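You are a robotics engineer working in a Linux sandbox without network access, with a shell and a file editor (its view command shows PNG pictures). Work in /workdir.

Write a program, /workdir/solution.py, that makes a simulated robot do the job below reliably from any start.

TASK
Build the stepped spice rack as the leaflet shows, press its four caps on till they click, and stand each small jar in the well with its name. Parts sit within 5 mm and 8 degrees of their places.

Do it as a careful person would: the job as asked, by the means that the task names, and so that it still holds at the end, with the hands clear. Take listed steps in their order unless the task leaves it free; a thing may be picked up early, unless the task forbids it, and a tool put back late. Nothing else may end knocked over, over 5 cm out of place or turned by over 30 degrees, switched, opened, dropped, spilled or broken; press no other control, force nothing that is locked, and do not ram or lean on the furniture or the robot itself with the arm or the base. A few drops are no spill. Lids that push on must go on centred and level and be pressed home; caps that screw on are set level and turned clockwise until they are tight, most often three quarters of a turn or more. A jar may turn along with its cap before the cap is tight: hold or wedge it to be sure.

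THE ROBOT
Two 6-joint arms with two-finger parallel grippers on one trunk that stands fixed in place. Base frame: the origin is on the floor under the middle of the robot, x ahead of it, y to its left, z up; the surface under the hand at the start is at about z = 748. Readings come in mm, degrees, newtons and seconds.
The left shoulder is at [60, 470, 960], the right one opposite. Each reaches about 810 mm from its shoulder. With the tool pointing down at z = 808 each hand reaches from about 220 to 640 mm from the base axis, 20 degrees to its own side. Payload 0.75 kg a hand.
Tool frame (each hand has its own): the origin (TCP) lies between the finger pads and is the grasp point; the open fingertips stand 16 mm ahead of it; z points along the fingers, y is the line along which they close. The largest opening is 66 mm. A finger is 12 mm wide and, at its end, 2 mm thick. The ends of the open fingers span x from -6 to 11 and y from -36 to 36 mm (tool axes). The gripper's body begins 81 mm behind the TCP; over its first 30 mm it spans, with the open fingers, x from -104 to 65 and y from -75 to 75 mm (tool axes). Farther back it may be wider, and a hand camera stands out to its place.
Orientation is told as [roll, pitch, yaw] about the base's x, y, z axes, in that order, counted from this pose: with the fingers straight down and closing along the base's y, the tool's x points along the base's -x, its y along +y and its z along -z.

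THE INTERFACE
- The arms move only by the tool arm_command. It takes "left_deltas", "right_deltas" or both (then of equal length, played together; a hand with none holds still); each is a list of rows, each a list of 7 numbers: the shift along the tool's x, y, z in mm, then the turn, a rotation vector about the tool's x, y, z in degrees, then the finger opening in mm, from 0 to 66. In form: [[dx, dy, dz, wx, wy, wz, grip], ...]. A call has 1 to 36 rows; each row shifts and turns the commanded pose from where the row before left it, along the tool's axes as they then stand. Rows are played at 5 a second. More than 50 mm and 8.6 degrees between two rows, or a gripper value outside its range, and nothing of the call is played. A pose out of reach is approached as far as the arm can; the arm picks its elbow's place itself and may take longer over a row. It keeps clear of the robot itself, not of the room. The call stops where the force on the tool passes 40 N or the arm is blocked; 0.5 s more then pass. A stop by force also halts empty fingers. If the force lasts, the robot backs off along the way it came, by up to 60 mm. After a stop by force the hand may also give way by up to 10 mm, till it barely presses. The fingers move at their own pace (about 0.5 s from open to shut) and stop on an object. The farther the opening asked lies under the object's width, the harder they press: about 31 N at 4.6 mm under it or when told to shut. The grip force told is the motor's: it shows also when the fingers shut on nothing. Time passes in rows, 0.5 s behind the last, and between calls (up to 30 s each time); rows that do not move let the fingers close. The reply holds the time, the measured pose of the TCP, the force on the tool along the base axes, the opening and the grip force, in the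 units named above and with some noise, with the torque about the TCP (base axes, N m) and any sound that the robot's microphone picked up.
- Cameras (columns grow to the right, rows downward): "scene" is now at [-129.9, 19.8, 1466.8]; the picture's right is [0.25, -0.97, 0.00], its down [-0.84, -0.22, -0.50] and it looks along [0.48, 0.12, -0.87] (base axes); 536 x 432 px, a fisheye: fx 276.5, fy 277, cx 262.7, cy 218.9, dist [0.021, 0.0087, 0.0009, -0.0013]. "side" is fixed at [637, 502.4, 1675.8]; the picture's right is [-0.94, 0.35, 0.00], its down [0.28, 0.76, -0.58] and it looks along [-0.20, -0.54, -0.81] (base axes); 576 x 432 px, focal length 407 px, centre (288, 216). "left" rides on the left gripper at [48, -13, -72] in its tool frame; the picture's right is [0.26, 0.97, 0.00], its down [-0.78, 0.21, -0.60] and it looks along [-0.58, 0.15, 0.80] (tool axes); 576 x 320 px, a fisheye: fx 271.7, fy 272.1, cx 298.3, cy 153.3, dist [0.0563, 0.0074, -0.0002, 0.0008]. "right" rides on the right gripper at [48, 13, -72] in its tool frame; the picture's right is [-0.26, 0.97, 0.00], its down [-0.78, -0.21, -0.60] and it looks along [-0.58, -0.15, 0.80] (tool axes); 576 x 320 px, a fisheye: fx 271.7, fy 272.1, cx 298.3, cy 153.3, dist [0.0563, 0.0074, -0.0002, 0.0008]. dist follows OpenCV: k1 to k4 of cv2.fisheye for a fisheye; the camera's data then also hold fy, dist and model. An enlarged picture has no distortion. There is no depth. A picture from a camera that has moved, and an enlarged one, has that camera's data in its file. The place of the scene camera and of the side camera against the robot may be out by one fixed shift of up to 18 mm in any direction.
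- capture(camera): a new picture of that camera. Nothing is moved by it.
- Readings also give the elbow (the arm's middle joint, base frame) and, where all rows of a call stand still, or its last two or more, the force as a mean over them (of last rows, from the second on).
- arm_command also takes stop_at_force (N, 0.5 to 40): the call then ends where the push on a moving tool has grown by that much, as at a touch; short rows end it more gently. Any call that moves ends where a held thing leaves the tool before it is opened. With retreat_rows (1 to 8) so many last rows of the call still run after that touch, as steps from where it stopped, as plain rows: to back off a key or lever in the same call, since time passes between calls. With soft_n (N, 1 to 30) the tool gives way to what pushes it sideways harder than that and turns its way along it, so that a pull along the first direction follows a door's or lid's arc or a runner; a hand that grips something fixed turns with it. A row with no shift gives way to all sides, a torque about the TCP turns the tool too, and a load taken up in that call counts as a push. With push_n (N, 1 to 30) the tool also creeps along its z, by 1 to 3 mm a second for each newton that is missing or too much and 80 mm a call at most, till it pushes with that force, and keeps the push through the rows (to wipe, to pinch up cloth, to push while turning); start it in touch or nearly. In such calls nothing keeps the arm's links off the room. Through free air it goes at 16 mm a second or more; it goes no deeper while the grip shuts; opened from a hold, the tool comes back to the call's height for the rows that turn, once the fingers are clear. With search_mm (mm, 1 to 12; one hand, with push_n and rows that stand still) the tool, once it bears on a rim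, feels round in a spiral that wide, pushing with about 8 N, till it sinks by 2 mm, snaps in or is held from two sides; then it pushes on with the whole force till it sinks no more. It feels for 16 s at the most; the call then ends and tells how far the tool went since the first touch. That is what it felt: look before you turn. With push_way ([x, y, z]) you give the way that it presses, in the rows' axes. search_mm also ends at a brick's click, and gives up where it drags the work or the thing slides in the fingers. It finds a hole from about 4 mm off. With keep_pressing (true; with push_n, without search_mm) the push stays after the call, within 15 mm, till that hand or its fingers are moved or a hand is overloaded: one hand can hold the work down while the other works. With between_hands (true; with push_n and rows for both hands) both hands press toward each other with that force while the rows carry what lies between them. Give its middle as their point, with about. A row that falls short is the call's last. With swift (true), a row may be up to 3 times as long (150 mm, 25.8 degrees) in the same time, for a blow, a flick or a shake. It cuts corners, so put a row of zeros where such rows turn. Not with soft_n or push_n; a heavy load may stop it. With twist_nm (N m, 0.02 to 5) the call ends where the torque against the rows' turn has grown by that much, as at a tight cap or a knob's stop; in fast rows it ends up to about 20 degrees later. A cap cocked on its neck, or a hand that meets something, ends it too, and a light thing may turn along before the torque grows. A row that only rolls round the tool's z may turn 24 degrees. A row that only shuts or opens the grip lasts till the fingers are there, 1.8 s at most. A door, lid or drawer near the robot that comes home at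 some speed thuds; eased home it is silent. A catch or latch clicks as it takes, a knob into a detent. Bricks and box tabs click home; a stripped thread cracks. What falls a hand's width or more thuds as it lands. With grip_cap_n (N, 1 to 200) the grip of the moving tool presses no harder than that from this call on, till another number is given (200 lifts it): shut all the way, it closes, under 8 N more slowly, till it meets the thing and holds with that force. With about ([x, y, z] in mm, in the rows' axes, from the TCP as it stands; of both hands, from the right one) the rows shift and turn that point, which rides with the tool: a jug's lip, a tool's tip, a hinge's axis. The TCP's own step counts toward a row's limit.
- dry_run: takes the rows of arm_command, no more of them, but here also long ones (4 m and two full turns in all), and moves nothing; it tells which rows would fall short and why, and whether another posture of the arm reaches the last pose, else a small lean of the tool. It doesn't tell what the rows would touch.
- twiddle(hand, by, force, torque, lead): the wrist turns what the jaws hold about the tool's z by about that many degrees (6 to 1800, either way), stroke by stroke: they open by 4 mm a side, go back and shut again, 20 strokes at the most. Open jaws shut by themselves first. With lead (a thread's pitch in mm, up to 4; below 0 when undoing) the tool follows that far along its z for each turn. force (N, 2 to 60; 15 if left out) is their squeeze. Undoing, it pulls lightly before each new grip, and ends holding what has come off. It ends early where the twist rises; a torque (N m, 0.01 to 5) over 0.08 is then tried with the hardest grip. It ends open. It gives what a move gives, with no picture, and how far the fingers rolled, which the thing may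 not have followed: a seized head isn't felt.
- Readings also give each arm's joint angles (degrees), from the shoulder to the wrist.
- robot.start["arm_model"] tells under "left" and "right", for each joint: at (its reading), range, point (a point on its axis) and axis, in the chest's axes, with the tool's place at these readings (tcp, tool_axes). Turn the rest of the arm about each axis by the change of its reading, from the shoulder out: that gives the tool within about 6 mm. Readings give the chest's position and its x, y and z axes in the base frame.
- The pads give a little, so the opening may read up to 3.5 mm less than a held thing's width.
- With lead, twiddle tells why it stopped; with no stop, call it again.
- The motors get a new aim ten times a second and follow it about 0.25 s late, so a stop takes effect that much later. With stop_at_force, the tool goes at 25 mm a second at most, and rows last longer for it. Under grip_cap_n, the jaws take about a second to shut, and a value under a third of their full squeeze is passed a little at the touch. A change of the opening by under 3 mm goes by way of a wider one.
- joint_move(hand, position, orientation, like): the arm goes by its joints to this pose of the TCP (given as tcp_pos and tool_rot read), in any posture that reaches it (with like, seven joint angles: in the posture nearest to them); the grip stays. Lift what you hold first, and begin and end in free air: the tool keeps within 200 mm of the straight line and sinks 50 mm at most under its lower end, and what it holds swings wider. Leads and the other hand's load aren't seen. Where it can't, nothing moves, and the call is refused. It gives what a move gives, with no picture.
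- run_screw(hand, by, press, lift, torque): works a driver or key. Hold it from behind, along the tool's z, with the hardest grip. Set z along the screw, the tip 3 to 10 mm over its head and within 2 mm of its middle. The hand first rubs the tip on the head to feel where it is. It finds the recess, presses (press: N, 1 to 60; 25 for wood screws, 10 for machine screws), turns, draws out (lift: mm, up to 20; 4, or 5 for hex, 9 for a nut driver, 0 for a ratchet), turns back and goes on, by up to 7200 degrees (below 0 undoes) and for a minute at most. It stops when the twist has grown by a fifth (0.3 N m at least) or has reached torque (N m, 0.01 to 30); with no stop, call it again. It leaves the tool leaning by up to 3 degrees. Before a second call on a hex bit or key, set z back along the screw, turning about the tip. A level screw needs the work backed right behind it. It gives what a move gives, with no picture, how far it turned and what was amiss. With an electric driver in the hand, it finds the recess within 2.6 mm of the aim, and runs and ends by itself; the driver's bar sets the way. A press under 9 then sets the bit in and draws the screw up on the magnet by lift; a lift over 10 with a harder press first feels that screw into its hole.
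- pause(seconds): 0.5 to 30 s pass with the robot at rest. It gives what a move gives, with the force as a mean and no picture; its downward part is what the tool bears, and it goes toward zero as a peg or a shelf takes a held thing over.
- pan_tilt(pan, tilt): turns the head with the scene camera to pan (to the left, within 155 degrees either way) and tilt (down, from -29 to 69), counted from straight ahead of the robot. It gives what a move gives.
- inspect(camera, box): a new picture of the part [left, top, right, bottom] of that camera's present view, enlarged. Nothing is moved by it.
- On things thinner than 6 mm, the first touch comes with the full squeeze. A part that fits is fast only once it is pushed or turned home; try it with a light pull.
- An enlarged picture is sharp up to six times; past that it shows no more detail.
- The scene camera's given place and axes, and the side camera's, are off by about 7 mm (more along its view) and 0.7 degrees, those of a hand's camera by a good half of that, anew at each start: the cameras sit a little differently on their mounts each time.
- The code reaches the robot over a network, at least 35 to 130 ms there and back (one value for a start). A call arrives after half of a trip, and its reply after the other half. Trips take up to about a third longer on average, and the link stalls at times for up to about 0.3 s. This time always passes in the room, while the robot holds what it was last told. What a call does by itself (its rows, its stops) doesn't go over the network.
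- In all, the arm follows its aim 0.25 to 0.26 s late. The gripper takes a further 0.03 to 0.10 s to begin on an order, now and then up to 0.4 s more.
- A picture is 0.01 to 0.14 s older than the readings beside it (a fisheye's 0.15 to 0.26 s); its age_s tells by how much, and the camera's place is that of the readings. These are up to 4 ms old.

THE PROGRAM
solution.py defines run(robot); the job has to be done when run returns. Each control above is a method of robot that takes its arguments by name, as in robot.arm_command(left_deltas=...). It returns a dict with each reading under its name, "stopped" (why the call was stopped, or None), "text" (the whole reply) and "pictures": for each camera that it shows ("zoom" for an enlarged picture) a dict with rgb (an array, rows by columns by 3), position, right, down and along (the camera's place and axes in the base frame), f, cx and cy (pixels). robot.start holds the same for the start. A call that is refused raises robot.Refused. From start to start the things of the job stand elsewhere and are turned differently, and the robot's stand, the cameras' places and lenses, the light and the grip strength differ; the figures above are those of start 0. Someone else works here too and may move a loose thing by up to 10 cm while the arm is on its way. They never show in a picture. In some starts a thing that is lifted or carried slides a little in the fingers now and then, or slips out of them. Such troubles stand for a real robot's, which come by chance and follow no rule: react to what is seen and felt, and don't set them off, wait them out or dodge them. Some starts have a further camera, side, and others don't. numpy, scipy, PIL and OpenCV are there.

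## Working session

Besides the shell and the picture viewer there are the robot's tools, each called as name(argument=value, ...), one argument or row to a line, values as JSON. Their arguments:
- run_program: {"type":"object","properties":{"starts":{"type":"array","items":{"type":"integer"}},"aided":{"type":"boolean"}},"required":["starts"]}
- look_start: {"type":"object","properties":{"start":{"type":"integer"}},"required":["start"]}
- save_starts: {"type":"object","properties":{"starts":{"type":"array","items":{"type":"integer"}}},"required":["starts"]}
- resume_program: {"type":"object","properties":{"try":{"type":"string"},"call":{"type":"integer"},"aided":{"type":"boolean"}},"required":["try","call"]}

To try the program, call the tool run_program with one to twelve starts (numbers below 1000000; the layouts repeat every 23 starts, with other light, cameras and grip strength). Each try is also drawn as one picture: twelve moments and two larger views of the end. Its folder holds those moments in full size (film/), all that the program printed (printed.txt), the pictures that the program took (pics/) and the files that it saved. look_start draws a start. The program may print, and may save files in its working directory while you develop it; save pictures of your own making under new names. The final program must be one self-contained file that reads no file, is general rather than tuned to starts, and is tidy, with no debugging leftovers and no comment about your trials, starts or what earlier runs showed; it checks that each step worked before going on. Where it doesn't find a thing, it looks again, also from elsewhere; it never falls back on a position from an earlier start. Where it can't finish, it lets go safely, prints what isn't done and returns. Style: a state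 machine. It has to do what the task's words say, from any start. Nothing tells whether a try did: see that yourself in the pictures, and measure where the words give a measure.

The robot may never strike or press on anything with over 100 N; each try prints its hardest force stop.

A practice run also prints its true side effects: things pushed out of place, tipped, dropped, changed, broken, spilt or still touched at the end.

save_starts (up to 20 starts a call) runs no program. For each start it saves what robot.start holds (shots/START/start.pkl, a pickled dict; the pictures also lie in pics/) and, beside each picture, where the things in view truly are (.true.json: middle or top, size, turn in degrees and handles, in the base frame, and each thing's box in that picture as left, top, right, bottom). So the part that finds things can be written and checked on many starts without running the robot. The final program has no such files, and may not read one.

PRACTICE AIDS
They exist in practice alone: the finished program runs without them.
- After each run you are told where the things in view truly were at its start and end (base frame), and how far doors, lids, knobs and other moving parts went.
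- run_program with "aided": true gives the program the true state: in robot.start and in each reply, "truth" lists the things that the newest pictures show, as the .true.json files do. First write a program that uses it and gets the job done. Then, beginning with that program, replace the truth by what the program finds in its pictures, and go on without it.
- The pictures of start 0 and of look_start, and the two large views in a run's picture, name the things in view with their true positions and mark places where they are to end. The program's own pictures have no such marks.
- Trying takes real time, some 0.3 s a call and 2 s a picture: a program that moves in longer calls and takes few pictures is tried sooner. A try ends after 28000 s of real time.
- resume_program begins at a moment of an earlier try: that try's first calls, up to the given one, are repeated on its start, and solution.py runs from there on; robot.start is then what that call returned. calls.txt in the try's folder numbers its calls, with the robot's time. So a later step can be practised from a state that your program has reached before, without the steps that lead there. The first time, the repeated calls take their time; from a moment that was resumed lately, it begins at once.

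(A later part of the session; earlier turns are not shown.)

```bash
cd /workdir; mkdir -p dev; cat > dev/lst.py <<'E'
import json,glob,pickle,sys
for s in range(23):
    T={}
    for f in sorted(glob.glob(f'shots/{s}/pics/*.true.json')):
        for t in json.load(open(f))['things']:
            T[(t['name'],tuple(t['centre']))]=t
    d=pickle.load(open(f'shots/{s}/start.pkl','rb'))
    print('==',s,list(d['pictures']),d['left_tcp_pos'],d['right_tcp_pos'],d['head pan, tilt'],d['chest position'],d['pictures']['scene']['position'],d['pictures']['scene']['f'], d['pictures']['scene']['rgb'].shape, d['pictures']['left']['f'],d['pictures']['left']['rgb'].shape)
    print('  ','; '.join('%s %d,%d,%d y%d%s'%(t['name'].replace('small ','').replace(' jar','').replace('spice rack ','').replace('stepped ','').replace('notched ',''),*t['centre'],t['yaw'],' T%d'%t['tilt'] if t['tilt'] else '') for k,t in sorted(T.items())))
E
python3 dev/lst.py
```

```text
== 0 ['scene', 'right', 'left', 'side'] [288.0, 9.8, 1040.0] [434.3, -366.5, 1028.9] [14.5, 60.1] [0.2, -0.0, 960.0] [-129.9   19.8 1466.8] 276.5 (432, 536, 3) 271.7 (320, 576, 3)
   dark shelf 537,336,767 y-11; light shelf 490,210,767 y0; rail 490,143,770 y0; cinnamon 598,-538,768 y-180 T90; curry 472,-296,795 y-166; dill 337,-137,795 y-169; paprika 345,-324,795 y-6; pepper 681,-483,783 y-95; poppy 505,-534,783 y42; rose 515,-393,795 y163; salt 710,-348,783 y-72; sumac 326,-439,795 y131; turmeric 550,-280,795 y-81; plinth 550,-60,770 y-90; side 385,-150,822 y180; side 385,30,822 y180
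== 1 ['scene', 'right', 'left', 'side'] [385.3, 160.1, 974.4] [314.4, -160.5, 1034.4] [-14.9, 40.0] [-0.0, 0.0, 959.9] [-105.5  -27.  1499.4] 276.5 (432, 536, 3) 271.7 (320, 576, 3)
   dark shelf 491,481,767 y-11; light shelf 453,348,767 y0; rail 453,281,770 y0; cinnamon 522,-140,795 y112; curry 598,-308,795 y105; dill 455,-203,795 y3; paprika 620,-225,795 y-132; pepper 371,-305,795 y55; poppy 516,-216,795 y-99; rose 370,-395,783 y-14; salt 506,-382,783 y-123; sumac 596,-381,783 y-46; turmeric 287,65,795 y-44; plinth 514,78,770 y-90; side 349,167,822 y-180; side 350,-13,822 y-180
== 2 ['scene', 'right', 'left', 'side'] [324.9, 138.6, 1016.8] [372.0, -239.8, 1060.1] [-4.6, 51.5] [-0.1, 0.0, 960.1] [-115.4   -7.4 1479.5] 276.5 (432, 536, 3) 271.7 (320, 576, 3)
   dark shelf 527,481,765 y6 T13; light shelf 490,310,767 y0; rail 490,243,770 y0; cinnamon 701,-255,783 y-94; curry 425,-302,795 y-86; dill 352,-386,795 y-44; paprika 550,-367,795 y48; pepper 621,-253,795 y-135; poppy 715,-337,783 y120; rose 509,-450,783 y159; salt 425,-61,795 y-4; sumac 638,-180,795 y139; turmeric 328,-57,795 y80; plinth 550,40,770 y-90; side 385,-50,822 y-180; side 385,130,822 y-180
== 3 ['scene', 'right', 'left', 'side'] [348.1, 51.2, 972.9] [337.7, -357.6, 997.3] [-8.1, 27.7] [0.2, -0.2, 960.0] [ -93.7  -16.1 1523.1] 276.5 (432, 536, 3) 271.7 (320, 576, 3)
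   dark shelf 485,418,766 y26 T6; light shelf 498,245,767 y-1; rail 497,178,770 y-1; cinnamon 619,-247,795 y-109; curry 346,-324,795 y81; dill 589,-512,768 y-1 T90; paprika 427,-528,783 y-16; pepper 730,-466,768 y46 T90; poppy 622,-326,795 y-134; rose 311,-471,783 y-139; salt 333,-156,795 y-9; sumac 428,-313,795 y-172; turmeric 410,-245,795 y50; plinth 553,-26,770 y-91; side 386,-113,822 y179; side 390,67,822 y179
== 4 ['scene', 'right', 'left', 'side'] [322.9, 144.1, 1055.9] [335.0, -109.0, 1021.7] [17.6, 33.8] [0.0, 0.0, 960.0] [-101.7   33.4 1511.1] 276.5 (432, 536, 3) 271.7 (320, 576, 3)
   dark shelf 477,532,765 y173 T12; light shelf 440,360,767 y0; rail 440,293,770 y0; cinnamon 526,-272,795 y155; curry 498,-122,795 y-130; dill 446,-400,768 y1 T90; paprika 365,-188,795 y-171; pepper 372,-48,795 y-90; poppy 289,-78,795 y-144; rose 361,-394,768 y-1 T90; salt 354,-260,795 y-175; sumac 298,-231,795 y4; turmeric 657,-243,783 y-159; plinth 500,90,770 y-90; side 335,0,822 y-180; side 335,180,822 y-180
== 5 ['scene', 'right', 'left', 'side'] [321.3, 145.7, 1026.0] [270.4, -100.0, 1074.9] [-15.0, 42.7] [-0.1, -0.1, 959.9] [-108.1  -26.4 1494.6] 276.5 (432, 536, 3) 271.7 (320, 576, 3)
   dark shelf 526,396,767 y6; light shelf 490,310,767 y0; rail 490,243,770 y0; cinnamon 577,-169,795 y129; curry 577,-435,783 y160; dill 413,-342,795 y-163; paprika 410,-218,795 y178; pepper 386,-438,783 y-122; poppy 611,-246,795 y126; rose 724,-404,768 y77 T90; salt 623,-313,795 y-23; sumac 483,-323,795 y-64; turmeric 508,-415,783 y-135; plinth 550,40,770 y-90; side 385,-50,822 y-180; side 385,130,822 y-180
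== 6 ['scene', 'right', 'left', 'side'] [332.2, 120.1, 1027.3] [365.0, -201.6, 1009.1] [17.0, 68.8] [0.1, 0.0, 960.1] [-144.4   19.1 1455.8] 276.5 (432, 536, 3) 271.7 (320, 576, 3)
   dark shelf 441,497,767 y-3; light shelf 440,360,767 y0; rail 440,293,770 y0; cinnamon 535,-403,768 y-4 T90; curry 437,-384,783 y68; dill 526,-109,795 y169; paprika 348,-388,768 y180 T90; pepper 277,47,795 y-84; poppy 678,-215,768 y-91 T90; rose 646,-281,783 y-78; salt 278,-91,795 y69; sumac 531,-198,795 y129; turmeric 433,-209,795 y-115; plinth 500,90,770 y-90; side 335,0,822 y-180; side 335,180,822 y-180
== 7 ['scene', 'right', 'left', 'side'] [351.4, 26.9, 1007.0] [371.9, -343.5, 1027.5] [1.9, 55.8] [0.0, -0.1, 960.1] [-121.1    2.8 1473. ] 276.5 (432, 536, 3) 271.7 (320, 576, 3)
   dark shelf 475,385,766 y-150 T6; light shelf 490,210,767 y0; rail 490,143,770 y0; cinnamon 709,-354,783 y104; curry 690,-419,783 y-128; dill 610,-555,768 y-180 T90; paprika 499,-546,783 y-103; pepper 551,-426,795 y-97; poppy 579,-295,795 y120; rose 447,-554,768 y-177 T90; salt 422,-279,795 y177; sumac 362,-416,795 y109; turmeric 326,-170,795 y-91; plinth 550,-60,770 y-90; side 385,-150,822 y-180; side 385,30,822 y-180
== 8 ['scene', 'right', 'left', 'side'] [338.6, 99.7, 996.2] [356.2, -217.6, 1069.3] [-10.4, 32.5] [-0.0, 0.0, 960.1] [ -97.4  -20.  1513.7] 276.5 (432, 536, 3) 271.7 (320, 576, 3)
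   dark shelf 474,415,767 y-170; light shelf 490,310,767 y0; rail 490,243,770 y0; cinnamon 592,-321,795 y-131; curry 476,-376,795 y79; dill 622,-419,783 y37; paprika 559,-171,795 y16; pepper 354,-422,783 y-66; poppy 699,-375,783 y-65; rose 548,-435,783 y146; salt 470,-444,783 y93; sumac 697,-283,783 y-139; turmeric 459,-187,795 y-95; plinth 550,40,770 y-90; side 385,-50,822 y-180; side 385,130,822 y-180
== 9 ['scene', 'right', 'left', 'side'] [346.8, 63.6, 1021.9] [359.5, -211.9, 998.4] [-10.7, 49.3] [0.0, -0.0, 959.9] [-114.   -17.6 1483.1] 276.5 (432, 536, 3) 271.7 (320, 576, 3)
   dark shelf 484,352,767 y1; light shelf 485,262,767 y1; rail 487,195,770 y1; cinnamon 626,-225,795 y-107; curry 449,-544,783 y0; dill 686,-453,783 y180; paprika 627,-299,795 y-98; pepper 615,-499,768 y-179 T90; poppy 512,-292,795 y-78; rose 691,-344,783 y-67; salt 530,-462,783 y70; sumac 511,-378,795 y-169; turmeric 327,-60,795 y119; plinth 551,-6,770 y-89; side 384,80,822 y-179; side 388,-100,822 y-179
== 10 ['scene', 'right', 'left', 'side'] [351.8, 0.8, 972.6] [339.3, -323.9, 1075.8] [-10.1, 55.6] [-0.1, 0.1, 960.0] [-122.   -15.1 1473.3] 276.5 (432, 536, 3) 271.7 (320, 576, 3)
   dark shelf 548,365,767 y22; light shelf 484,209,767 y0; rail 484,142,770 y0; cinnamon 471,-430,795 y-145; curry 403,-295,795 y105; dill 320,-478,795 y-116; paprika 498,-265,795 y106; pepper 322,-67,795 y-101; poppy 673,-337,783 y-93; rose 545,-561,768 y176 T90; salt 368,-388,795 y-179; sumac 550,-435,795 y-155; turmeric 502,-350,795 y-167; plinth 543,-62,770 y-90; side 377,-151,822 y180; side 378,29,822 y180
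== 11 ['scene', 'right', 'left', 'side'] [267.2, 110.8, 1080.5] [358.5, -213.5, 1032.6] [17.4, 53.5] [0.0, -0.0, 959.9] [-121.8   26.6 1476.6] 276.5 (432, 536, 3) 271.7 (320, 576, 3)
   dark shelf 447,536,763 y-177 T13; light shelf 450,377,767 y-170; rail 486,293,770 y0; cinnamon 408,-172,795 y173; curry 511,-289,795 y163; dill 345,-146,795 y-155; paprika 377,-389,783 y-8; pepper 620,-150,795 y50; poppy 494,-388,783 y4; rose 595,-306,795 y-8; salt 362,-247,795 y109; sumac 675,-315,783 y45; turmeric 696,-167,783 y-135; plinth 544,90,770 y-90; side 379,1,822 y180; side 380,180,822 y180
== 12 ['scene', 'right', 'left', 'side'] [335.8, 107.1, 1029.1] [382.6, -165.1, 975.2] [20.5, 39.4] [0.0, 0.0, 960.1] [-108.    37.  1500.6] 276.5 (432, 536, 3) 271.7 (320, 576, 3)
   dark shelf 540,450,767 y0; light shelf 540,360,767 y0; rail 540,293,770 y0; cinnamon 695,-370,783 y81; curry 686,-306,795 y-78; dill 399,-224,795 y131; paprika 421,-378,783 y14; pepper 474,-195,795 y28; poppy 602,-271,795 y-18; rose 387,-310,795 y-29; salt 360,-379,783 y97; sumac 581,-372,783 y119; turmeric 486,-303,795 y-82; plinth 618,96,770 y96; side 435,0,822 y-180; side 435,180,822 y-180
== 13 ['scene', 'right', 'left', 'side'] [351.3, 19.2, 972.4] [415.8, -380.4, 1094.9] [-13.4, 34.6] [0.0, 0.1, 960.0] [-100.2  -25.4 1509.6] 276.5 (432, 536, 3) 271.7 (320, 576, 3)
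   dark shelf 440,350,767 y0; light shelf 440,260,767 y0; rail 440,193,770 y0; cinnamon 520,-388,795 y57; curry 421,-414,795 y-173; dill 515,-503,768 y1 T90; paprika 507,-320,795 y149; pepper 354,-258,795 y-10; poppy 585,-502,768 y-2 T90; rose 665,-266,783 y-86; salt 504,-212,795 y-145; sumac 667,-342,783 y-36; turmeric 398,-333,795 y129; plinth 500,-10,770 y-90; side 335,-100,822 y-180; side 335,80,822 y-180
== 14 ['scene', 'right', 'left', 'side'] [284.4, 49.9, 1059.5] [305.8, -176.0, 1085.9] [-10.6, 35.4] [-0.0, 0.0, 960.1] [ -99.7  -20.1 1508. ] 276.5 (432, 536, 3) 271.7 (320, 576, 3)
   dark shelf 606,518,767 y155; light shelf 529,364,767 y0; rail 530,297,770 y0; cinnamon 635,-123,795 y117; curry 511,-272,795 y-52; dill 499,-382,783 y-5; paprika 402,-320,795 y-135; pepper 541,-192,795 y100; poppy 584,-269,795 y139; rose 761,-189,783 y91; salt 727,-295,783 y106; sumac 586,-392,783 y128; turmeric 544,-112,795 y131; plinth 591,95,770 y-90; side 425,184,822 y-180; side 427,4,822 y-180
== 15 ['scene', 'right', 'left', 'side'] [333.8, 114.0, 1042.8] [331.3, -120.1, 1007.5] [17.8, 51.0] [0.1, 0.2, 960.1] [-118.9   28.2 1480.5] 276.5 (432, 536, 3) 271.7 (320, 576, 3)
   dark shelf 511,452,767 y177; light shelf 440,360,767 y0; rail 440,293,770 y0; cinnamon 542,-200,795 y37; curry 395,-296,795 y32; dill 353,-126,795 y2; paprika 566,-362,783 y136; pepper 494,-297,795 y101; poppy 490,-125,795 y-105; rose 333,-373,783 y-179; salt 641,-318,783 y11; sumac 570,-278,795 y-81; turmeric 672,-178,768 y92 T90; plinth 490,99,770 y85; side 335,0,822 y180; side 335,180,822 y180
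== 16 ['scene', 'right', 'left', 'side'] [283.7, 49.3, 1039.6] [359.0, -212.6, 1050.4] [15.2, 68.8] [0.0, -0.1, 959.9] [-143.9   17.1 1455.8] 276.5 (432, 536, 3) 271.7 (320, 576, 3)
   dark shelf 540,400,767 y0; light shelf 540,310,767 y0; rail 540,243,770 y0; cinnamon 745,-235,783 y-35; curry 509,-373,795 y96; dill 516,-312,795 y-76; paprika 606,-427,783 y134; pepper 584,-314,795 y-84; poppy 372,-438,783 y-121; rose 536,-435,783 y-151; salt 476,-185,795 y118; sumac 701,-386,795 y-20; turmeric 644,-228,795 y1; plinth 600,40,770 y-90; side 435,-50,822 y-180; side 435,130,822 y-180
== 17 ['scene', 'right', 'left', 'side'] [346.6, 63.5, 973.8] [357.0, -216.6, 1053.2] [-13.0, 67.7] [0.0, 0.0, 960.0] [-141.5  -15.1 1456.9] 276.5 (432, 536, 3) 271.7 (320, 576, 3)
   dark shelf 453,425,767 y-160; light shelf 449,269,767 y-1; rail 448,202,770 y-1; cinnamon 650,-477,768 y44 T90; curry 287,-250,795 y-105; dill 416,-488,783 y138; paprika 599,-231,795 y178; pepper 305,-497,783 y-37; poppy 408,-210,795 y-82; rose 536,-324,795 y164; salt 319,-333,795 y86; sumac 606,-334,795 y-114; turmeric 513,-483,783 y78; plinth 505,-2,770 y-91; side 338,-89,822 y179; side 341,91,822 y179
== 18 ['scene', 'right', 'left', 'side'] [335.8, 108.6, 974.4] [354.0, -221.0, 1068.1] [19.2, 40.9] [0.1, -0.0, 960.0] [-108.6   34.3 1497.9] 276.5 (432, 536, 3) 271.7 (320, 576, 3)
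   dark shelf 438,526,766 y143 T6; light shelf 440,360,767 y0; rail 440,293,770 y0; cinnamon 518,-114,795 y-39; curry 291,36,795 y19; dill 501,-212,795 y164; paprika 429,-388,783 y-170; pepper 368,-321,795 y-9; poppy 655,-264,783 y-163; rose 288,-179,795 y-121; salt 552,-277,795 y-138; sumac 359,-262,795 y103; turmeric 285,-56,795 y-132; plinth 500,90,770 y-90; side 335,0,822 y-180; side 335,180,822 y-180
== 19 ['scene', 'right', 'left', 'side'] [335.8, 106.9, 1005.2] [309.8, -169.0, 1081.2] [-12.7, 34.2] [-0.2, -0.0, 960.0] [ -99.5  -24.2 1510.4] 276.5 (432, 536, 3) 271.7 (320, 576, 3)
   dark shelf 581,502,767 y-171; light shelf 553,348,767 y-2; rail 552,281,770 y-2; cinnamon 393,-206,795 y-12; curry 533,-224,795 y128; dill 557,-148,795 y115; paprika 595,-422,783 y116; pepper 451,-286,795 y-142; poppy 671,-381,783 y146; rose 372,-137,795 y-9; salt 462,-410,768 y-2 T90; sumac 687,-235,795 y2; turmeric 533,-417,783 y178; plinth 606,76,770 y-92; side 438,-9,822 y178; side 443,171,822 y178
== 20 ['scene', 'right', 'left', 'side'] [350.2, 34.8, 1014.7] [374.2, -360.9, 999.8] [-1.8, 38.2] [-0.1, 0.0, 960.2] [-100.4   -3.4 1502.7] 276.5 (432, 536, 3) 271.7 (320, 576, 3)
   dark shelf 412,410,767 y178; light shelf 546,274,767 y178; rail 424,195,770 y-178; cinnamon 650,-376,783 y56; curry 472,-382,795 y-17; dill 275,-227,795 y-68; paprika 500,-306,795 y-84; pepper 332,-315,795 y-10; poppy 668,-300,783 y104; rose 551,-437,795 y177; salt 289,-82,795 y-104; sumac 279,-480,783 y-136; turmeric 424,-234,795 y46; plinth 500,-10,770 y-90; side 335,-100,822 y-180; side 335,80,822 y-180
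== 21 ['scene', 'right', 'left', 'side'] [386.0, 156.9, 973.9] [324.7, -137.6, 1019.7] [-19.7, 41.9] [-0.1, 0.0, 960.0] [-109.9  -34.9 1496. ] 276.5 (432, 536, 3) 271.7 (320, 576, 3)
   dark shelf 540,483,766 y-136 T5; light shelf 493,307,767 y0; rail 493,240,770 y0; cinnamon 500,-454,768 y180 T90; curry 410,-447,768 y179 T90; dill 315,-416,783 y95; paprika 421,-248,795 y-94; pepper 509,-204,795 y-168; poppy 549,-290,795 y177; rose 651,-239,795 y128; salt 346,-209,795 y176; sumac 597,-371,795 y50; turmeric 579,-199,795 y144; plinth 552,37,770 y-90; side 386,-52,822 y180; side 387,128,822 y180
== 22 ['scene', 'right', 'left', 'side'] [344.7, 70.4, 1012.3] [402.2, -269.0, 1061.8] [19.3, 50.2] [0.0, -0.0, 959.7] [-118.7   30.9 1481.7] 276.5 (432, 536, 3) 271.7 (320, 576, 3)
   dark shelf 490,400,767 y0; light shelf 490,310,767 y0; rail 490,243,770 y0; cinnamon 397,-351,795 y-26; curry 670,-410,783 y170; dill 491,-313,795 y77; paprika 583,-367,795 y110; pepper 697,-310,783 y-71; poppy 349,-278,795 y177; rose 473,-182,795 y149; salt 427,14,795 y175; sumac 413,-437,783 y55; turmeric 326,-52,795 y-2; plinth 550,40,770 y-90; side 385,-50,822 y-180; side 385,130,822 y-180
```

```bash
cd /workdir; cat > dev/mont.py <<'E'
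import sys,cv2,numpy as np
def mont(files,cols,out,scale=1.0,label=True):
    ims=[cv2.imread(f) if isinstance(f,str) else f for f in files]
    ims=[cv2.resize(i,None,fx=scale,fy=scale,interpolation=cv2.INTER_CUBIC if scale>1 else cv2.INTER_AREA) for i in ims]
    h=max(i.shape[0] for i in ims);w=max(i.shape[1] for i in ims)
    rows=(len(ims)+cols-1)//cols
    M=np.zeros((rows*h,cols*w,3),np.uint8)
    for k,i in enumerate(ims):
        if label and isinstance(files[k],str):
            t=files[k].split('/'); t=t[-1][:-4]+(' '+t[-3][-10:] if len(t)>2 else '')
            cv2.putText(i,t,(2,12),0,0.45,(0,0,0),3);cv2.putText(i,t,(2,12),0,0.45,(0,255,255),1)
        M[k//cols*h:k//cols*h+i.shape[0],k%cols*w:k%cols*w+i.shape[1]]=i
    cv2.imwrite(out,M)
if __name__=='__main__':
    mont(sys.argv[4:],int(sys.argv[2]),sys.argv[1],float(sys.argv[3]))
E
mkdir -p v; python3 dev/mont.py v/a.png 3 1 shots/{0,1,2,3,4,5,6,7,8}/pics/000_side.png;  python3 dev/mont.py v/b.png 3 1 shots/{9,10,11,12,13,14,15,16,17}/pics/000_side.png
cat > solution.py <<'E'
import numpy as np
def run(robot):
    r=robot.joint_move(hand='left',position=[250,620,1100],orientation=[0,0,0]); print(r['text'])
    r=robot.joint_move(hand='right',position=[250,-620,1100],orientation=[0,0,0]); print(r['text'])
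    r=robot.pan_tilt(pan=0,tilt=42); print(r['text'])
    r=robot.capture(camera='scene'); print(r['text'])
    p=r['pictures']['scene']
    def proj(X):
        d=np.array(X)-p['position']; x,y,z=d@p['right'],d@p['down'],d@p['along']
        rr=np.hypot(x,y); th=np.arctan2(rr,z)
        return p['cx']+p['f']*th*x/rr,p['cy']+p['f']*th*y/rr
    for X,w in [([740,-60,880],70),([740,-160,930],25),([740,-60,930],25),([740,40,930],25),([740,-160,850],25),([740,-60,850],25),([740,40,850],25),([500,-60,780],70),([385,30,820],36),([385,-150,820],36),([500,230,770],60),([500,-400,770],70)]:
        u,v=proj(X)
        r=robot.inspect(camera='scene',box=[int(u-w),int(v-w*.8),int(u+w),int(v+w*.8)]); print(r['text'])
        print({k:(v if k!='rgb' else v.shape) for k,v in r['pictures']['zoom'].items()})
E
```

```text
(no output)
```

run_program(
  starts=[0],
)

```text
start 0: the program ran to its end; ended at 7 s after 16 calls; force stops 0; side effects: none; picture: runs/004_start0/film.png
truly, at the start (base frame, mm): spice rack plinth middle [550.0, -60.0, 770.0], turned -90.0 degrees; stepped side middle [385.0, 30.0, 822.0], turned 180.0 degrees; stepped side middle [385.0, -150.0, 822.0], turned 180.0 degrees; small salt jar middle [710.0, -348.0, 783.0], turned -72.0 degrees; small paprika jar middle [345.0, -324.0, 795.0], turned -6.0 degrees; small dill jar middle [337.0, -137.0, 795.0], turned -169.0 degrees; small turmeric jar middle [550.0, -280.0, 795.0], turned -81.0 degrees; small pepper jar middle [681.0, -483.0, 783.0], turned -95.0 degrees; light jar shelf middle [490.0, 210.0, 767.0], turned 0.0 degrees; small cinnamon jar middle [598.0, -538.0, 768.0], turned -180.0 degrees; small poppy jar middle [505.0, -534.0, 783.0], turned 42.0 degrees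; small curry jar middle [472.0, -296.0, 795.0], turned -166.0 degrees; small sumac jar middle [326.0, -439.0, 795.0], turned 131.0 degrees; small rose jar middle [515.0, -393.0, 795.0], turned 163.0 degrees; dark jar shelf middle [537.0, 336.0, 767.0], turned -11.0 degrees; notched rail middle [490.0, 143.0, 770.0], turned 0.0 degrees
truly, at the end (base frame, mm): spice rack plinth middle [550.0, -60.0, 770.0], turned -90.0 degrees; stepped side middle [385.0, 30.0, 822.0], turned 180.0 degrees; stepped side middle [385.0, -150.0, 822.0], turned 180.0 degrees; small salt jar middle [710.0, -348.0, 783.0], turned -72.0 degrees; small paprika jar middle [345.0, -324.0, 795.0], turned -6.0 degrees; small dill jar middle [337.0, -137.0, 795.0], turned -169.0 degrees; small turmeric jar middle [550.0, -280.0, 795.0], turned -81.0 degrees; small pepper jar middle [681.0, -483.0, 783.0], turned -95.0 degrees; light jar shelf middle [490.0, 210.0, 767.0], turned 0.0 degrees; small cinnamon jar middle [598.0, -538.0, 768.0], turned -180.0 degrees; small poppy jar middle [505.0, -534.0, 783.0], turned 42.0 degrees; small curry jar middle [472.0, -296.0, 795.0], turned -166.0 degrees; small sumac jar middle [326.0, -439.0, 795.0], turned 131.0 degrees; small rose jar middle [515.0, -393.0, 795.0], turned 163.0 degrees; dark jar shelf middle [537.0, 336.0, 767.0], turned -11.0 degrees; notched rail middle [490.0, 143.0, 770.0], turned 0.0 degrees
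0.]), 'down': array([-0.6684,  0.    , -0.7438]), 'along': array([ 0.7438,  0.    , -0.6684]), 'f': 1999.5, 'cx': 354.4, 'cy': 560.5, 'age_s': 0.173, 'rgb': (536, 536, 3)}
7.23 times; it has an f, cx and cy of its own
{'position': array([-103.8,    0. , 1496. ]), 'right': array([ 0., -1.,  0.]), 'down': array([-0.6684,  0.    , -0.7438]), 'along': array([ 0.7438,  0.    , -0.6684]), 'f': 1999.5, 'cx': -37.3, 'cy': 430.0, 'age_s': 0.173, 'rgb': (536, 536, 3)}
7.23 times; it has an f, cx and cy of its own
{'position': array([-103.8,    0. , 1496. ]), 'right': array([ 0., -1.,  0.]), 'down': array([-0.6684,  0.    , -0.7438]), 'along': array([ 0.7438,  0.    , -0.6684]), 'f': 1999.5, 'cx': 155.5, 'cy': 428.1, 'age_s': 0.163, 'rgb': (536, 536, 3)}
7.23 times; it has an f, cx and cy of its own
{'position': array([-103.8,    0. , 1496. ]), 'right': array([ 0., -1.,  0.]), 'down': array([-0.6684,  0.    , -0.7438]), 'along': array([ 0.7438,  0.    , -0.6684]), 'f': 1999.5, 'cx': 346.1, 'cy': 427.7, 'age_s': 0.173, 'rgb': (536, 536, 3)}
3.60 times; it has an f, cx and cy of its own
{'position': array([-103.8,    0. , 1496. ]), 'right': array([ 0., -1.,  0.]), 'down': array([-0.6684,  0.    , -0.7438]), 'along': array([ 0.7438,  0.    , -0.6684]), 'f': 994.6, 'cx': 199.0, 'cy': 119.9, 'age_s': 0.163, 'rgb': (536, 536, 3)}
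7.16 times; it has an f, cx and cy of its own
{'position': array([-103.8,    0. , 1496. ]), 'right': array([ 0., -1.,  0.]), 'down': array([-0.6684,  0.    , -0.7438]), 'along': array([ 0.7438,  0.    , -0.6684]), 'f': 1979.2, 'cx': 348.1, 'cy': -160.7, 'age_s': 0.173, 'rgb': (536, 536, 3)}
6.92 times; it has an f, cx and cy of its own
{'position': array([-103.8,    0. , 1496. ]), 'right': array([ 0., -1.,  0.]), 'down': array([-0.6684,  0.    , -0.7438]), 'along': array([ 0.7438,  0.    , -0.6684]), 'f': 1914.4, 'cx': -92.4, 'cy': -149.8, 'age_s': 0.163, 'rgb': (536, 536, 3)}
4.01 times; it has an f, cx and cy of its own
{'position': array([-103.8,    0. , 1496. ]), 'right': array([ 0., -1.,  0.]), 'down': array([-0.6684,  0.    , -0.7438]), 'along': array([ 0.7438,  0.    , -0.6684]), 'f': 1109.8, 'cx': 562.8, 'cy': 93.6, 'age_s': 0.163, 'rgb': (536, 536, 3)}
3.04 times; it has an f, cx and cy of its own
{'position': array([-103.8,    0. , 1496. ]), 'right': array([ 0., -1.,  0.]), 'down': array([-0.6684,  0.    , -0.7438]), 'along': array([ 0.7438,  0.    , -0.6684]), 'f': 839.7, 'cx': -123.7, 'cy': 130.8, 'age_s': 0.186, 'rgb': (536, 536, 3)}
```

View /workdir/v/a.png

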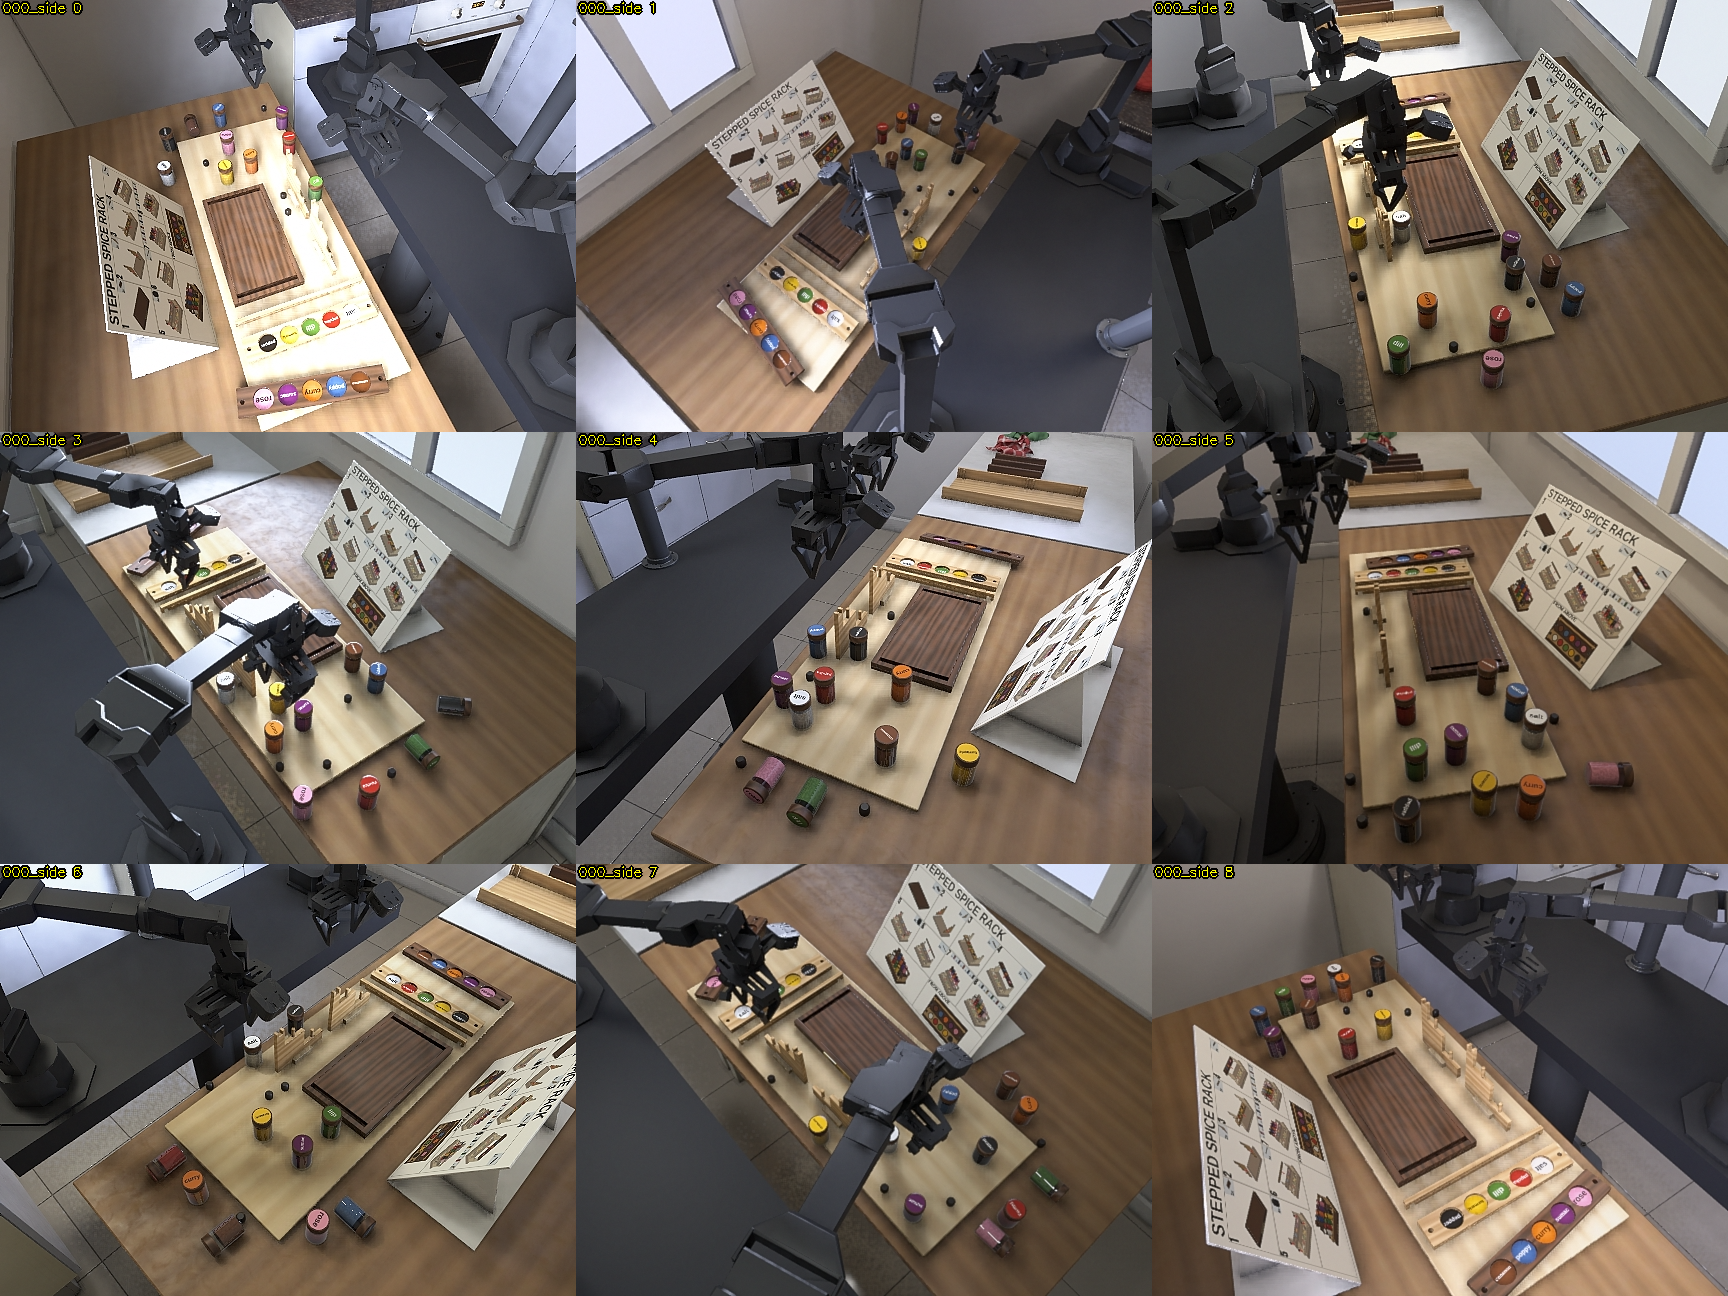

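```bash
cd /workdir; ls runs/004_start0 runs/004_start0/*/; cat runs/004_start0/calls.txt | head -20; head -80 runs/004_start0/printed.txt
```

```text
runs/004_start0:
calls.txt
film
film.png
pics
printed.txt
solution.py

runs/004_start0/film/:
00_0s.png
01_0s.png
02_6s.png
03_6s.png
04_6s.png
05_6s.png
06_6s.png
07_6s.png
08_6s.png
09_6s.png
10_7s.png
11_7s.png

runs/004_start0/pics/:
000_left.json
000_left.png
000_right.json
000_right.png
000_scene.json
000_scene.png
000_side.json
000_side.png
005_scene.json
005_scene.png
006_zoom.json
006_zoom.png
007_zoom.json
007_zoom.png
008_zoom.json
008_zoom.png
009_zoom.json
009_zoom.png
010_zoom.json
010_zoom.png
011_zoom.json
011_zoom.png
012_zoom.json
012_zoom.png
013_zoom.json
013_zoom.png
014_zoom.json
014_zoom.png
015_zoom.json
015_zoom.png
016_zoom.json
016_zoom.png
017_zoom.json
017_zoom.png
1 2.8 s joint_move
2 4.6 s joint_move
3 5.9 s pan_tilt
4 6.0 s capture
5 6.1 s inspect
6 6.2 s inspect
7 6.3 s inspect
8 6.4 s inspect
9 6.5 s inspect
10 6.6 s inspect
11 6.7 s inspect
12 6.8 s inspect
13 6.9 s inspect
14 7.0 s inspect
15 7.1 s inspect
16 7.2 s inspect
time_s: 2.8
left_tcp_pos: [251.5, 620.4, 1096.6]
left_tool_rot: [-0.7, 0.8, -0.1]
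left_wrist_force: [6.5, 4.4, 4.9]
left_wrist_torque: [-0.2, 0.15, -0.01]
left_width: 66.1
left_finger_force: 0.0
left_joint angles: [-38.1, -20.8, 0.0, 104.1, 0.0, 97.7, -38.3]
left_elbow: [19.4, 440.3, 1263.5]
right_tcp_pos: [434.3, -366.5, 1029.0]
right_tool_rot: [-0.3, 0.9, 0.1]
right_wrist_force: [-1.2, -0.6, -1.4]
right_wrist_torque: [0.11, -0.2, 0.0]
right_width: 65.8
right_finger_force: 0.1
right_joint angles: [15.5, 6.4, 0.0, 87.9, -0.1, 86.6, 15.3]
right_elbow: [149.1, -442.1, 1253.6]
chest position: [0.2, -0.0, 960.0]
chest axes: [[1.0, 0.0, 0.0], [0.0, 1.0, 0.0], [0.0, 0.0, 1.0]]
head pan, tilt: [14.5, 60.1]
time_s: 4.6
left_tcp_pos: [251.4, 620.2, 1096.3]
left_tool_rot: [-0.7, 0.8, -0.1]
left_wrist_force: [5.5, 4.1, 4.5]
left_wrist_torque: [-0.16, 0.12, -0.01]
left_width: 66.1
left_finger_force: 0.1
left_joint angles: [-38.2, -20.8, 0.0, 104.2, 0.0, 97.7, -38.3]
left_elbow: [19.4, 440.3, 1263.5]
right_tcp_pos: [252.3, -621.3, 1096.7]
right_tool_rot: [0.2, 0.6, 0.1]
right_wrist_force: [6.4, -4.7, 4.6]
right_wrist_torque: [-0.2, -0.09, -0.04]
right_width: 65.8
right_finger_force: 0.1
right_joint angles: [-38.0, -20.8, 0.0, 104.2, -0.2, 97.3, -38.2]
right_elbow: [19.3, -439.1, 1263.6]
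chest position: [0.2, -0.0, 960.0]
chest axes: [[1.0, -0.0001, 0.0], [0.0001, 1.0, 0.0], [0.0, 0.0, 1.0]]
head pan, tilt: [14.5, 60.1]
time_s: 5.9
left_tcp_pos: [251.2, 620.2, 1096.2]
left_tool_rot: [-0.7, 0.8, -0.1]
left_wrist_force: [5.9, 4.0, 3.7]
left_wrist_torque: [-0.11, 0.14, 0.01]
left_width: 66.1
left_finger_force: 0.0
left_joint angles: [-38.2, -20.8, 0.0, 104.2, 0.0, 97.7, -38.3]
left_elbow: [19.0, 438.5, 1260.3]
right_tcp_pos: [251.9, -621.2, 1096.3]
right_tool_rot: [0.3, 0.7, 0.1]
right_wrist_force: [6.5, -4.0, 3.8]
right_wrist_torque: [-0.16, -0.02, -0.05]
right_width: 65.8
right_finger_force: 0.1
right_joint angles: [-38.1, -20.8, 0.0, 104.3, -0.2, 97.3, -38.3]
right_elbow: [19.3, -439.1, 1263.6]
chest position: [0.2, -0.0, 960.0]
chest axes: [[1.0, 0.0, 0.0], [0.0, 1.0, 0.0], [0.0, 0.0, 1.0]]
head pan, tilt: [0.0, 42.0]
taken
3.63 times; it has an f, cx and cy of its own
{'position': array([-103.8,    0. , 1496. ]), 'right': array([ 1.e-04, -1.e+00,  0.e+00]), 'down': array([-0.6684,  0.    , -0.7438]), 'along': array([ 0.7438,  0.    , -0.6684]), 'f': 1003.2, 'cx': 206.6, 'cy': 380.4, 'age_s': 0.174, 'rgb': (536, 536, 3)}
7.23 times; it has an f, cx and cy of its own
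{'position': array([-103.8,    0. , 1496. ]), 'right': array([ 0., -1.,  0.]), 'down': array([-0.6684,  0.    , -0.7438]), 'along': array([ 0.7438,  0.    , -0.6684]), 'f': 1999.5, 'cx': -54.3, 'cy': 555.9, 'age_s': 0.174, 'rgb': (536, 536, 3)}
7.23 times; it has an f, cx and cy of its own
{'position': array([-103.8,    0. , 1496. ]), 'right': array([ 0., -1.,  0.]), 'down': array([-0.6684,  0.    , -0.7438]), 'along': array([ 0.7438,  0.    , -0.6684]), 'f': 1999.5, 'cx': 147.3, 'cy': 560.5, 'age_s': 0.174, 'rgb': (536, 536, 3)}
7.23 times; it has an f, cx and cy of its own
{'position': array([-103.8,    0. , 1496. ]), 'right': array([ 0., -1.,  0.]), 'down': array([-0.6684,  0.    , -0.7438]), 'along': array([ 0.7438,  0.    , -0.6684]), 'f': 1999.5, 'cx': 354.4, 'cy': 560.5, 'age_s': 0.173, 'rgb': (536, 536, 3)}
7.23 times; it has an f, cx and cy of its own
{'position': array([-103.8,    0. , 1496. ]), 'right': array([ 0., -1.,  0.]), 'down': array([-0.6684,  0.    , -0.7438]), 'along': array([ 0.7438,  0.    , -0.6684]), 'f': 1999.5, 'cx': -37.3, 'cy': 430.0, 'age_s': 0.173, 'rgb': (536, 536, 3)}
7.23 times; it has an f, cx and cy of its own
{'position': array([-103.8,    0. , 1496. ]), 'right': array([ 0., -1.,  0.]), 'down': array([-0.6684,  0.    , -0.7438]), 'along': array([ 0.7438,  0.    , -0.6684]), 'f': 1999.5, 'cx': 155.5, 'cy': 428.1, 'age_s': 0.163, 'rgb': (536, 536, 3)}
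7.23 times; it has an f, cx and cy of its own
{'position': array([-103.8,    0. , 1496. ]), 'right': array([ 0., -1.,  0.]), 'down': array([-0.6684,  0.    , -0.7438]), 'along': array([ 0.7438,  0.    , -0.6684]), 'f': 1999.5, 'cx': 346.1, 'cy': 427.7, 'age_s': 0.173, 'rgb': (536, 536, 3)}
3.60 times; it has an f, cx and cy of its own
{'position': array([-103.8,    0. , 1496. ]), 'right': array([ 0., -1.,  0.]), 'down': array([-0.6684,  0.    , -0.7438]), 'along': array([ 0.7438,  0.    , -0.6684]), 'f': 994.6, 'cx': 199.0, 'cy': 119.9, 'age_s': 0.163, 'rgb': (536, 536, 3)}
7.16 times; it has an f, cx and cy of its own
{'position': array([-103.8,    0. , 1496. ]), 'right': array([ 0., -1.,  0.]), 'down': array([-0.6684,  0.    , -0.7438]), 'along': array([ 0.7438,  0.    , -0.6684]), 'f': 1979.2, 'cx': 348.1, 'cy': -160.7, 'age_s': 0.173, 'rgb': (536, 536, 3)}
6.92 times; it has an f, cx and cy of its own
```

```bash
cd /workdir; P=runs/004_start0/pics; python3 dev/mont.py v/a.png 3 1 $P/00{7,8,9}_zoom.png $P/01{0,1,2}_zoom.png; python3 dev/mont.py v/b.png 3 1 $P/005_scene.png $P/006_zoom.png $P/01{3,4,6,7}_zoom.png
```

```text
(no output)
```

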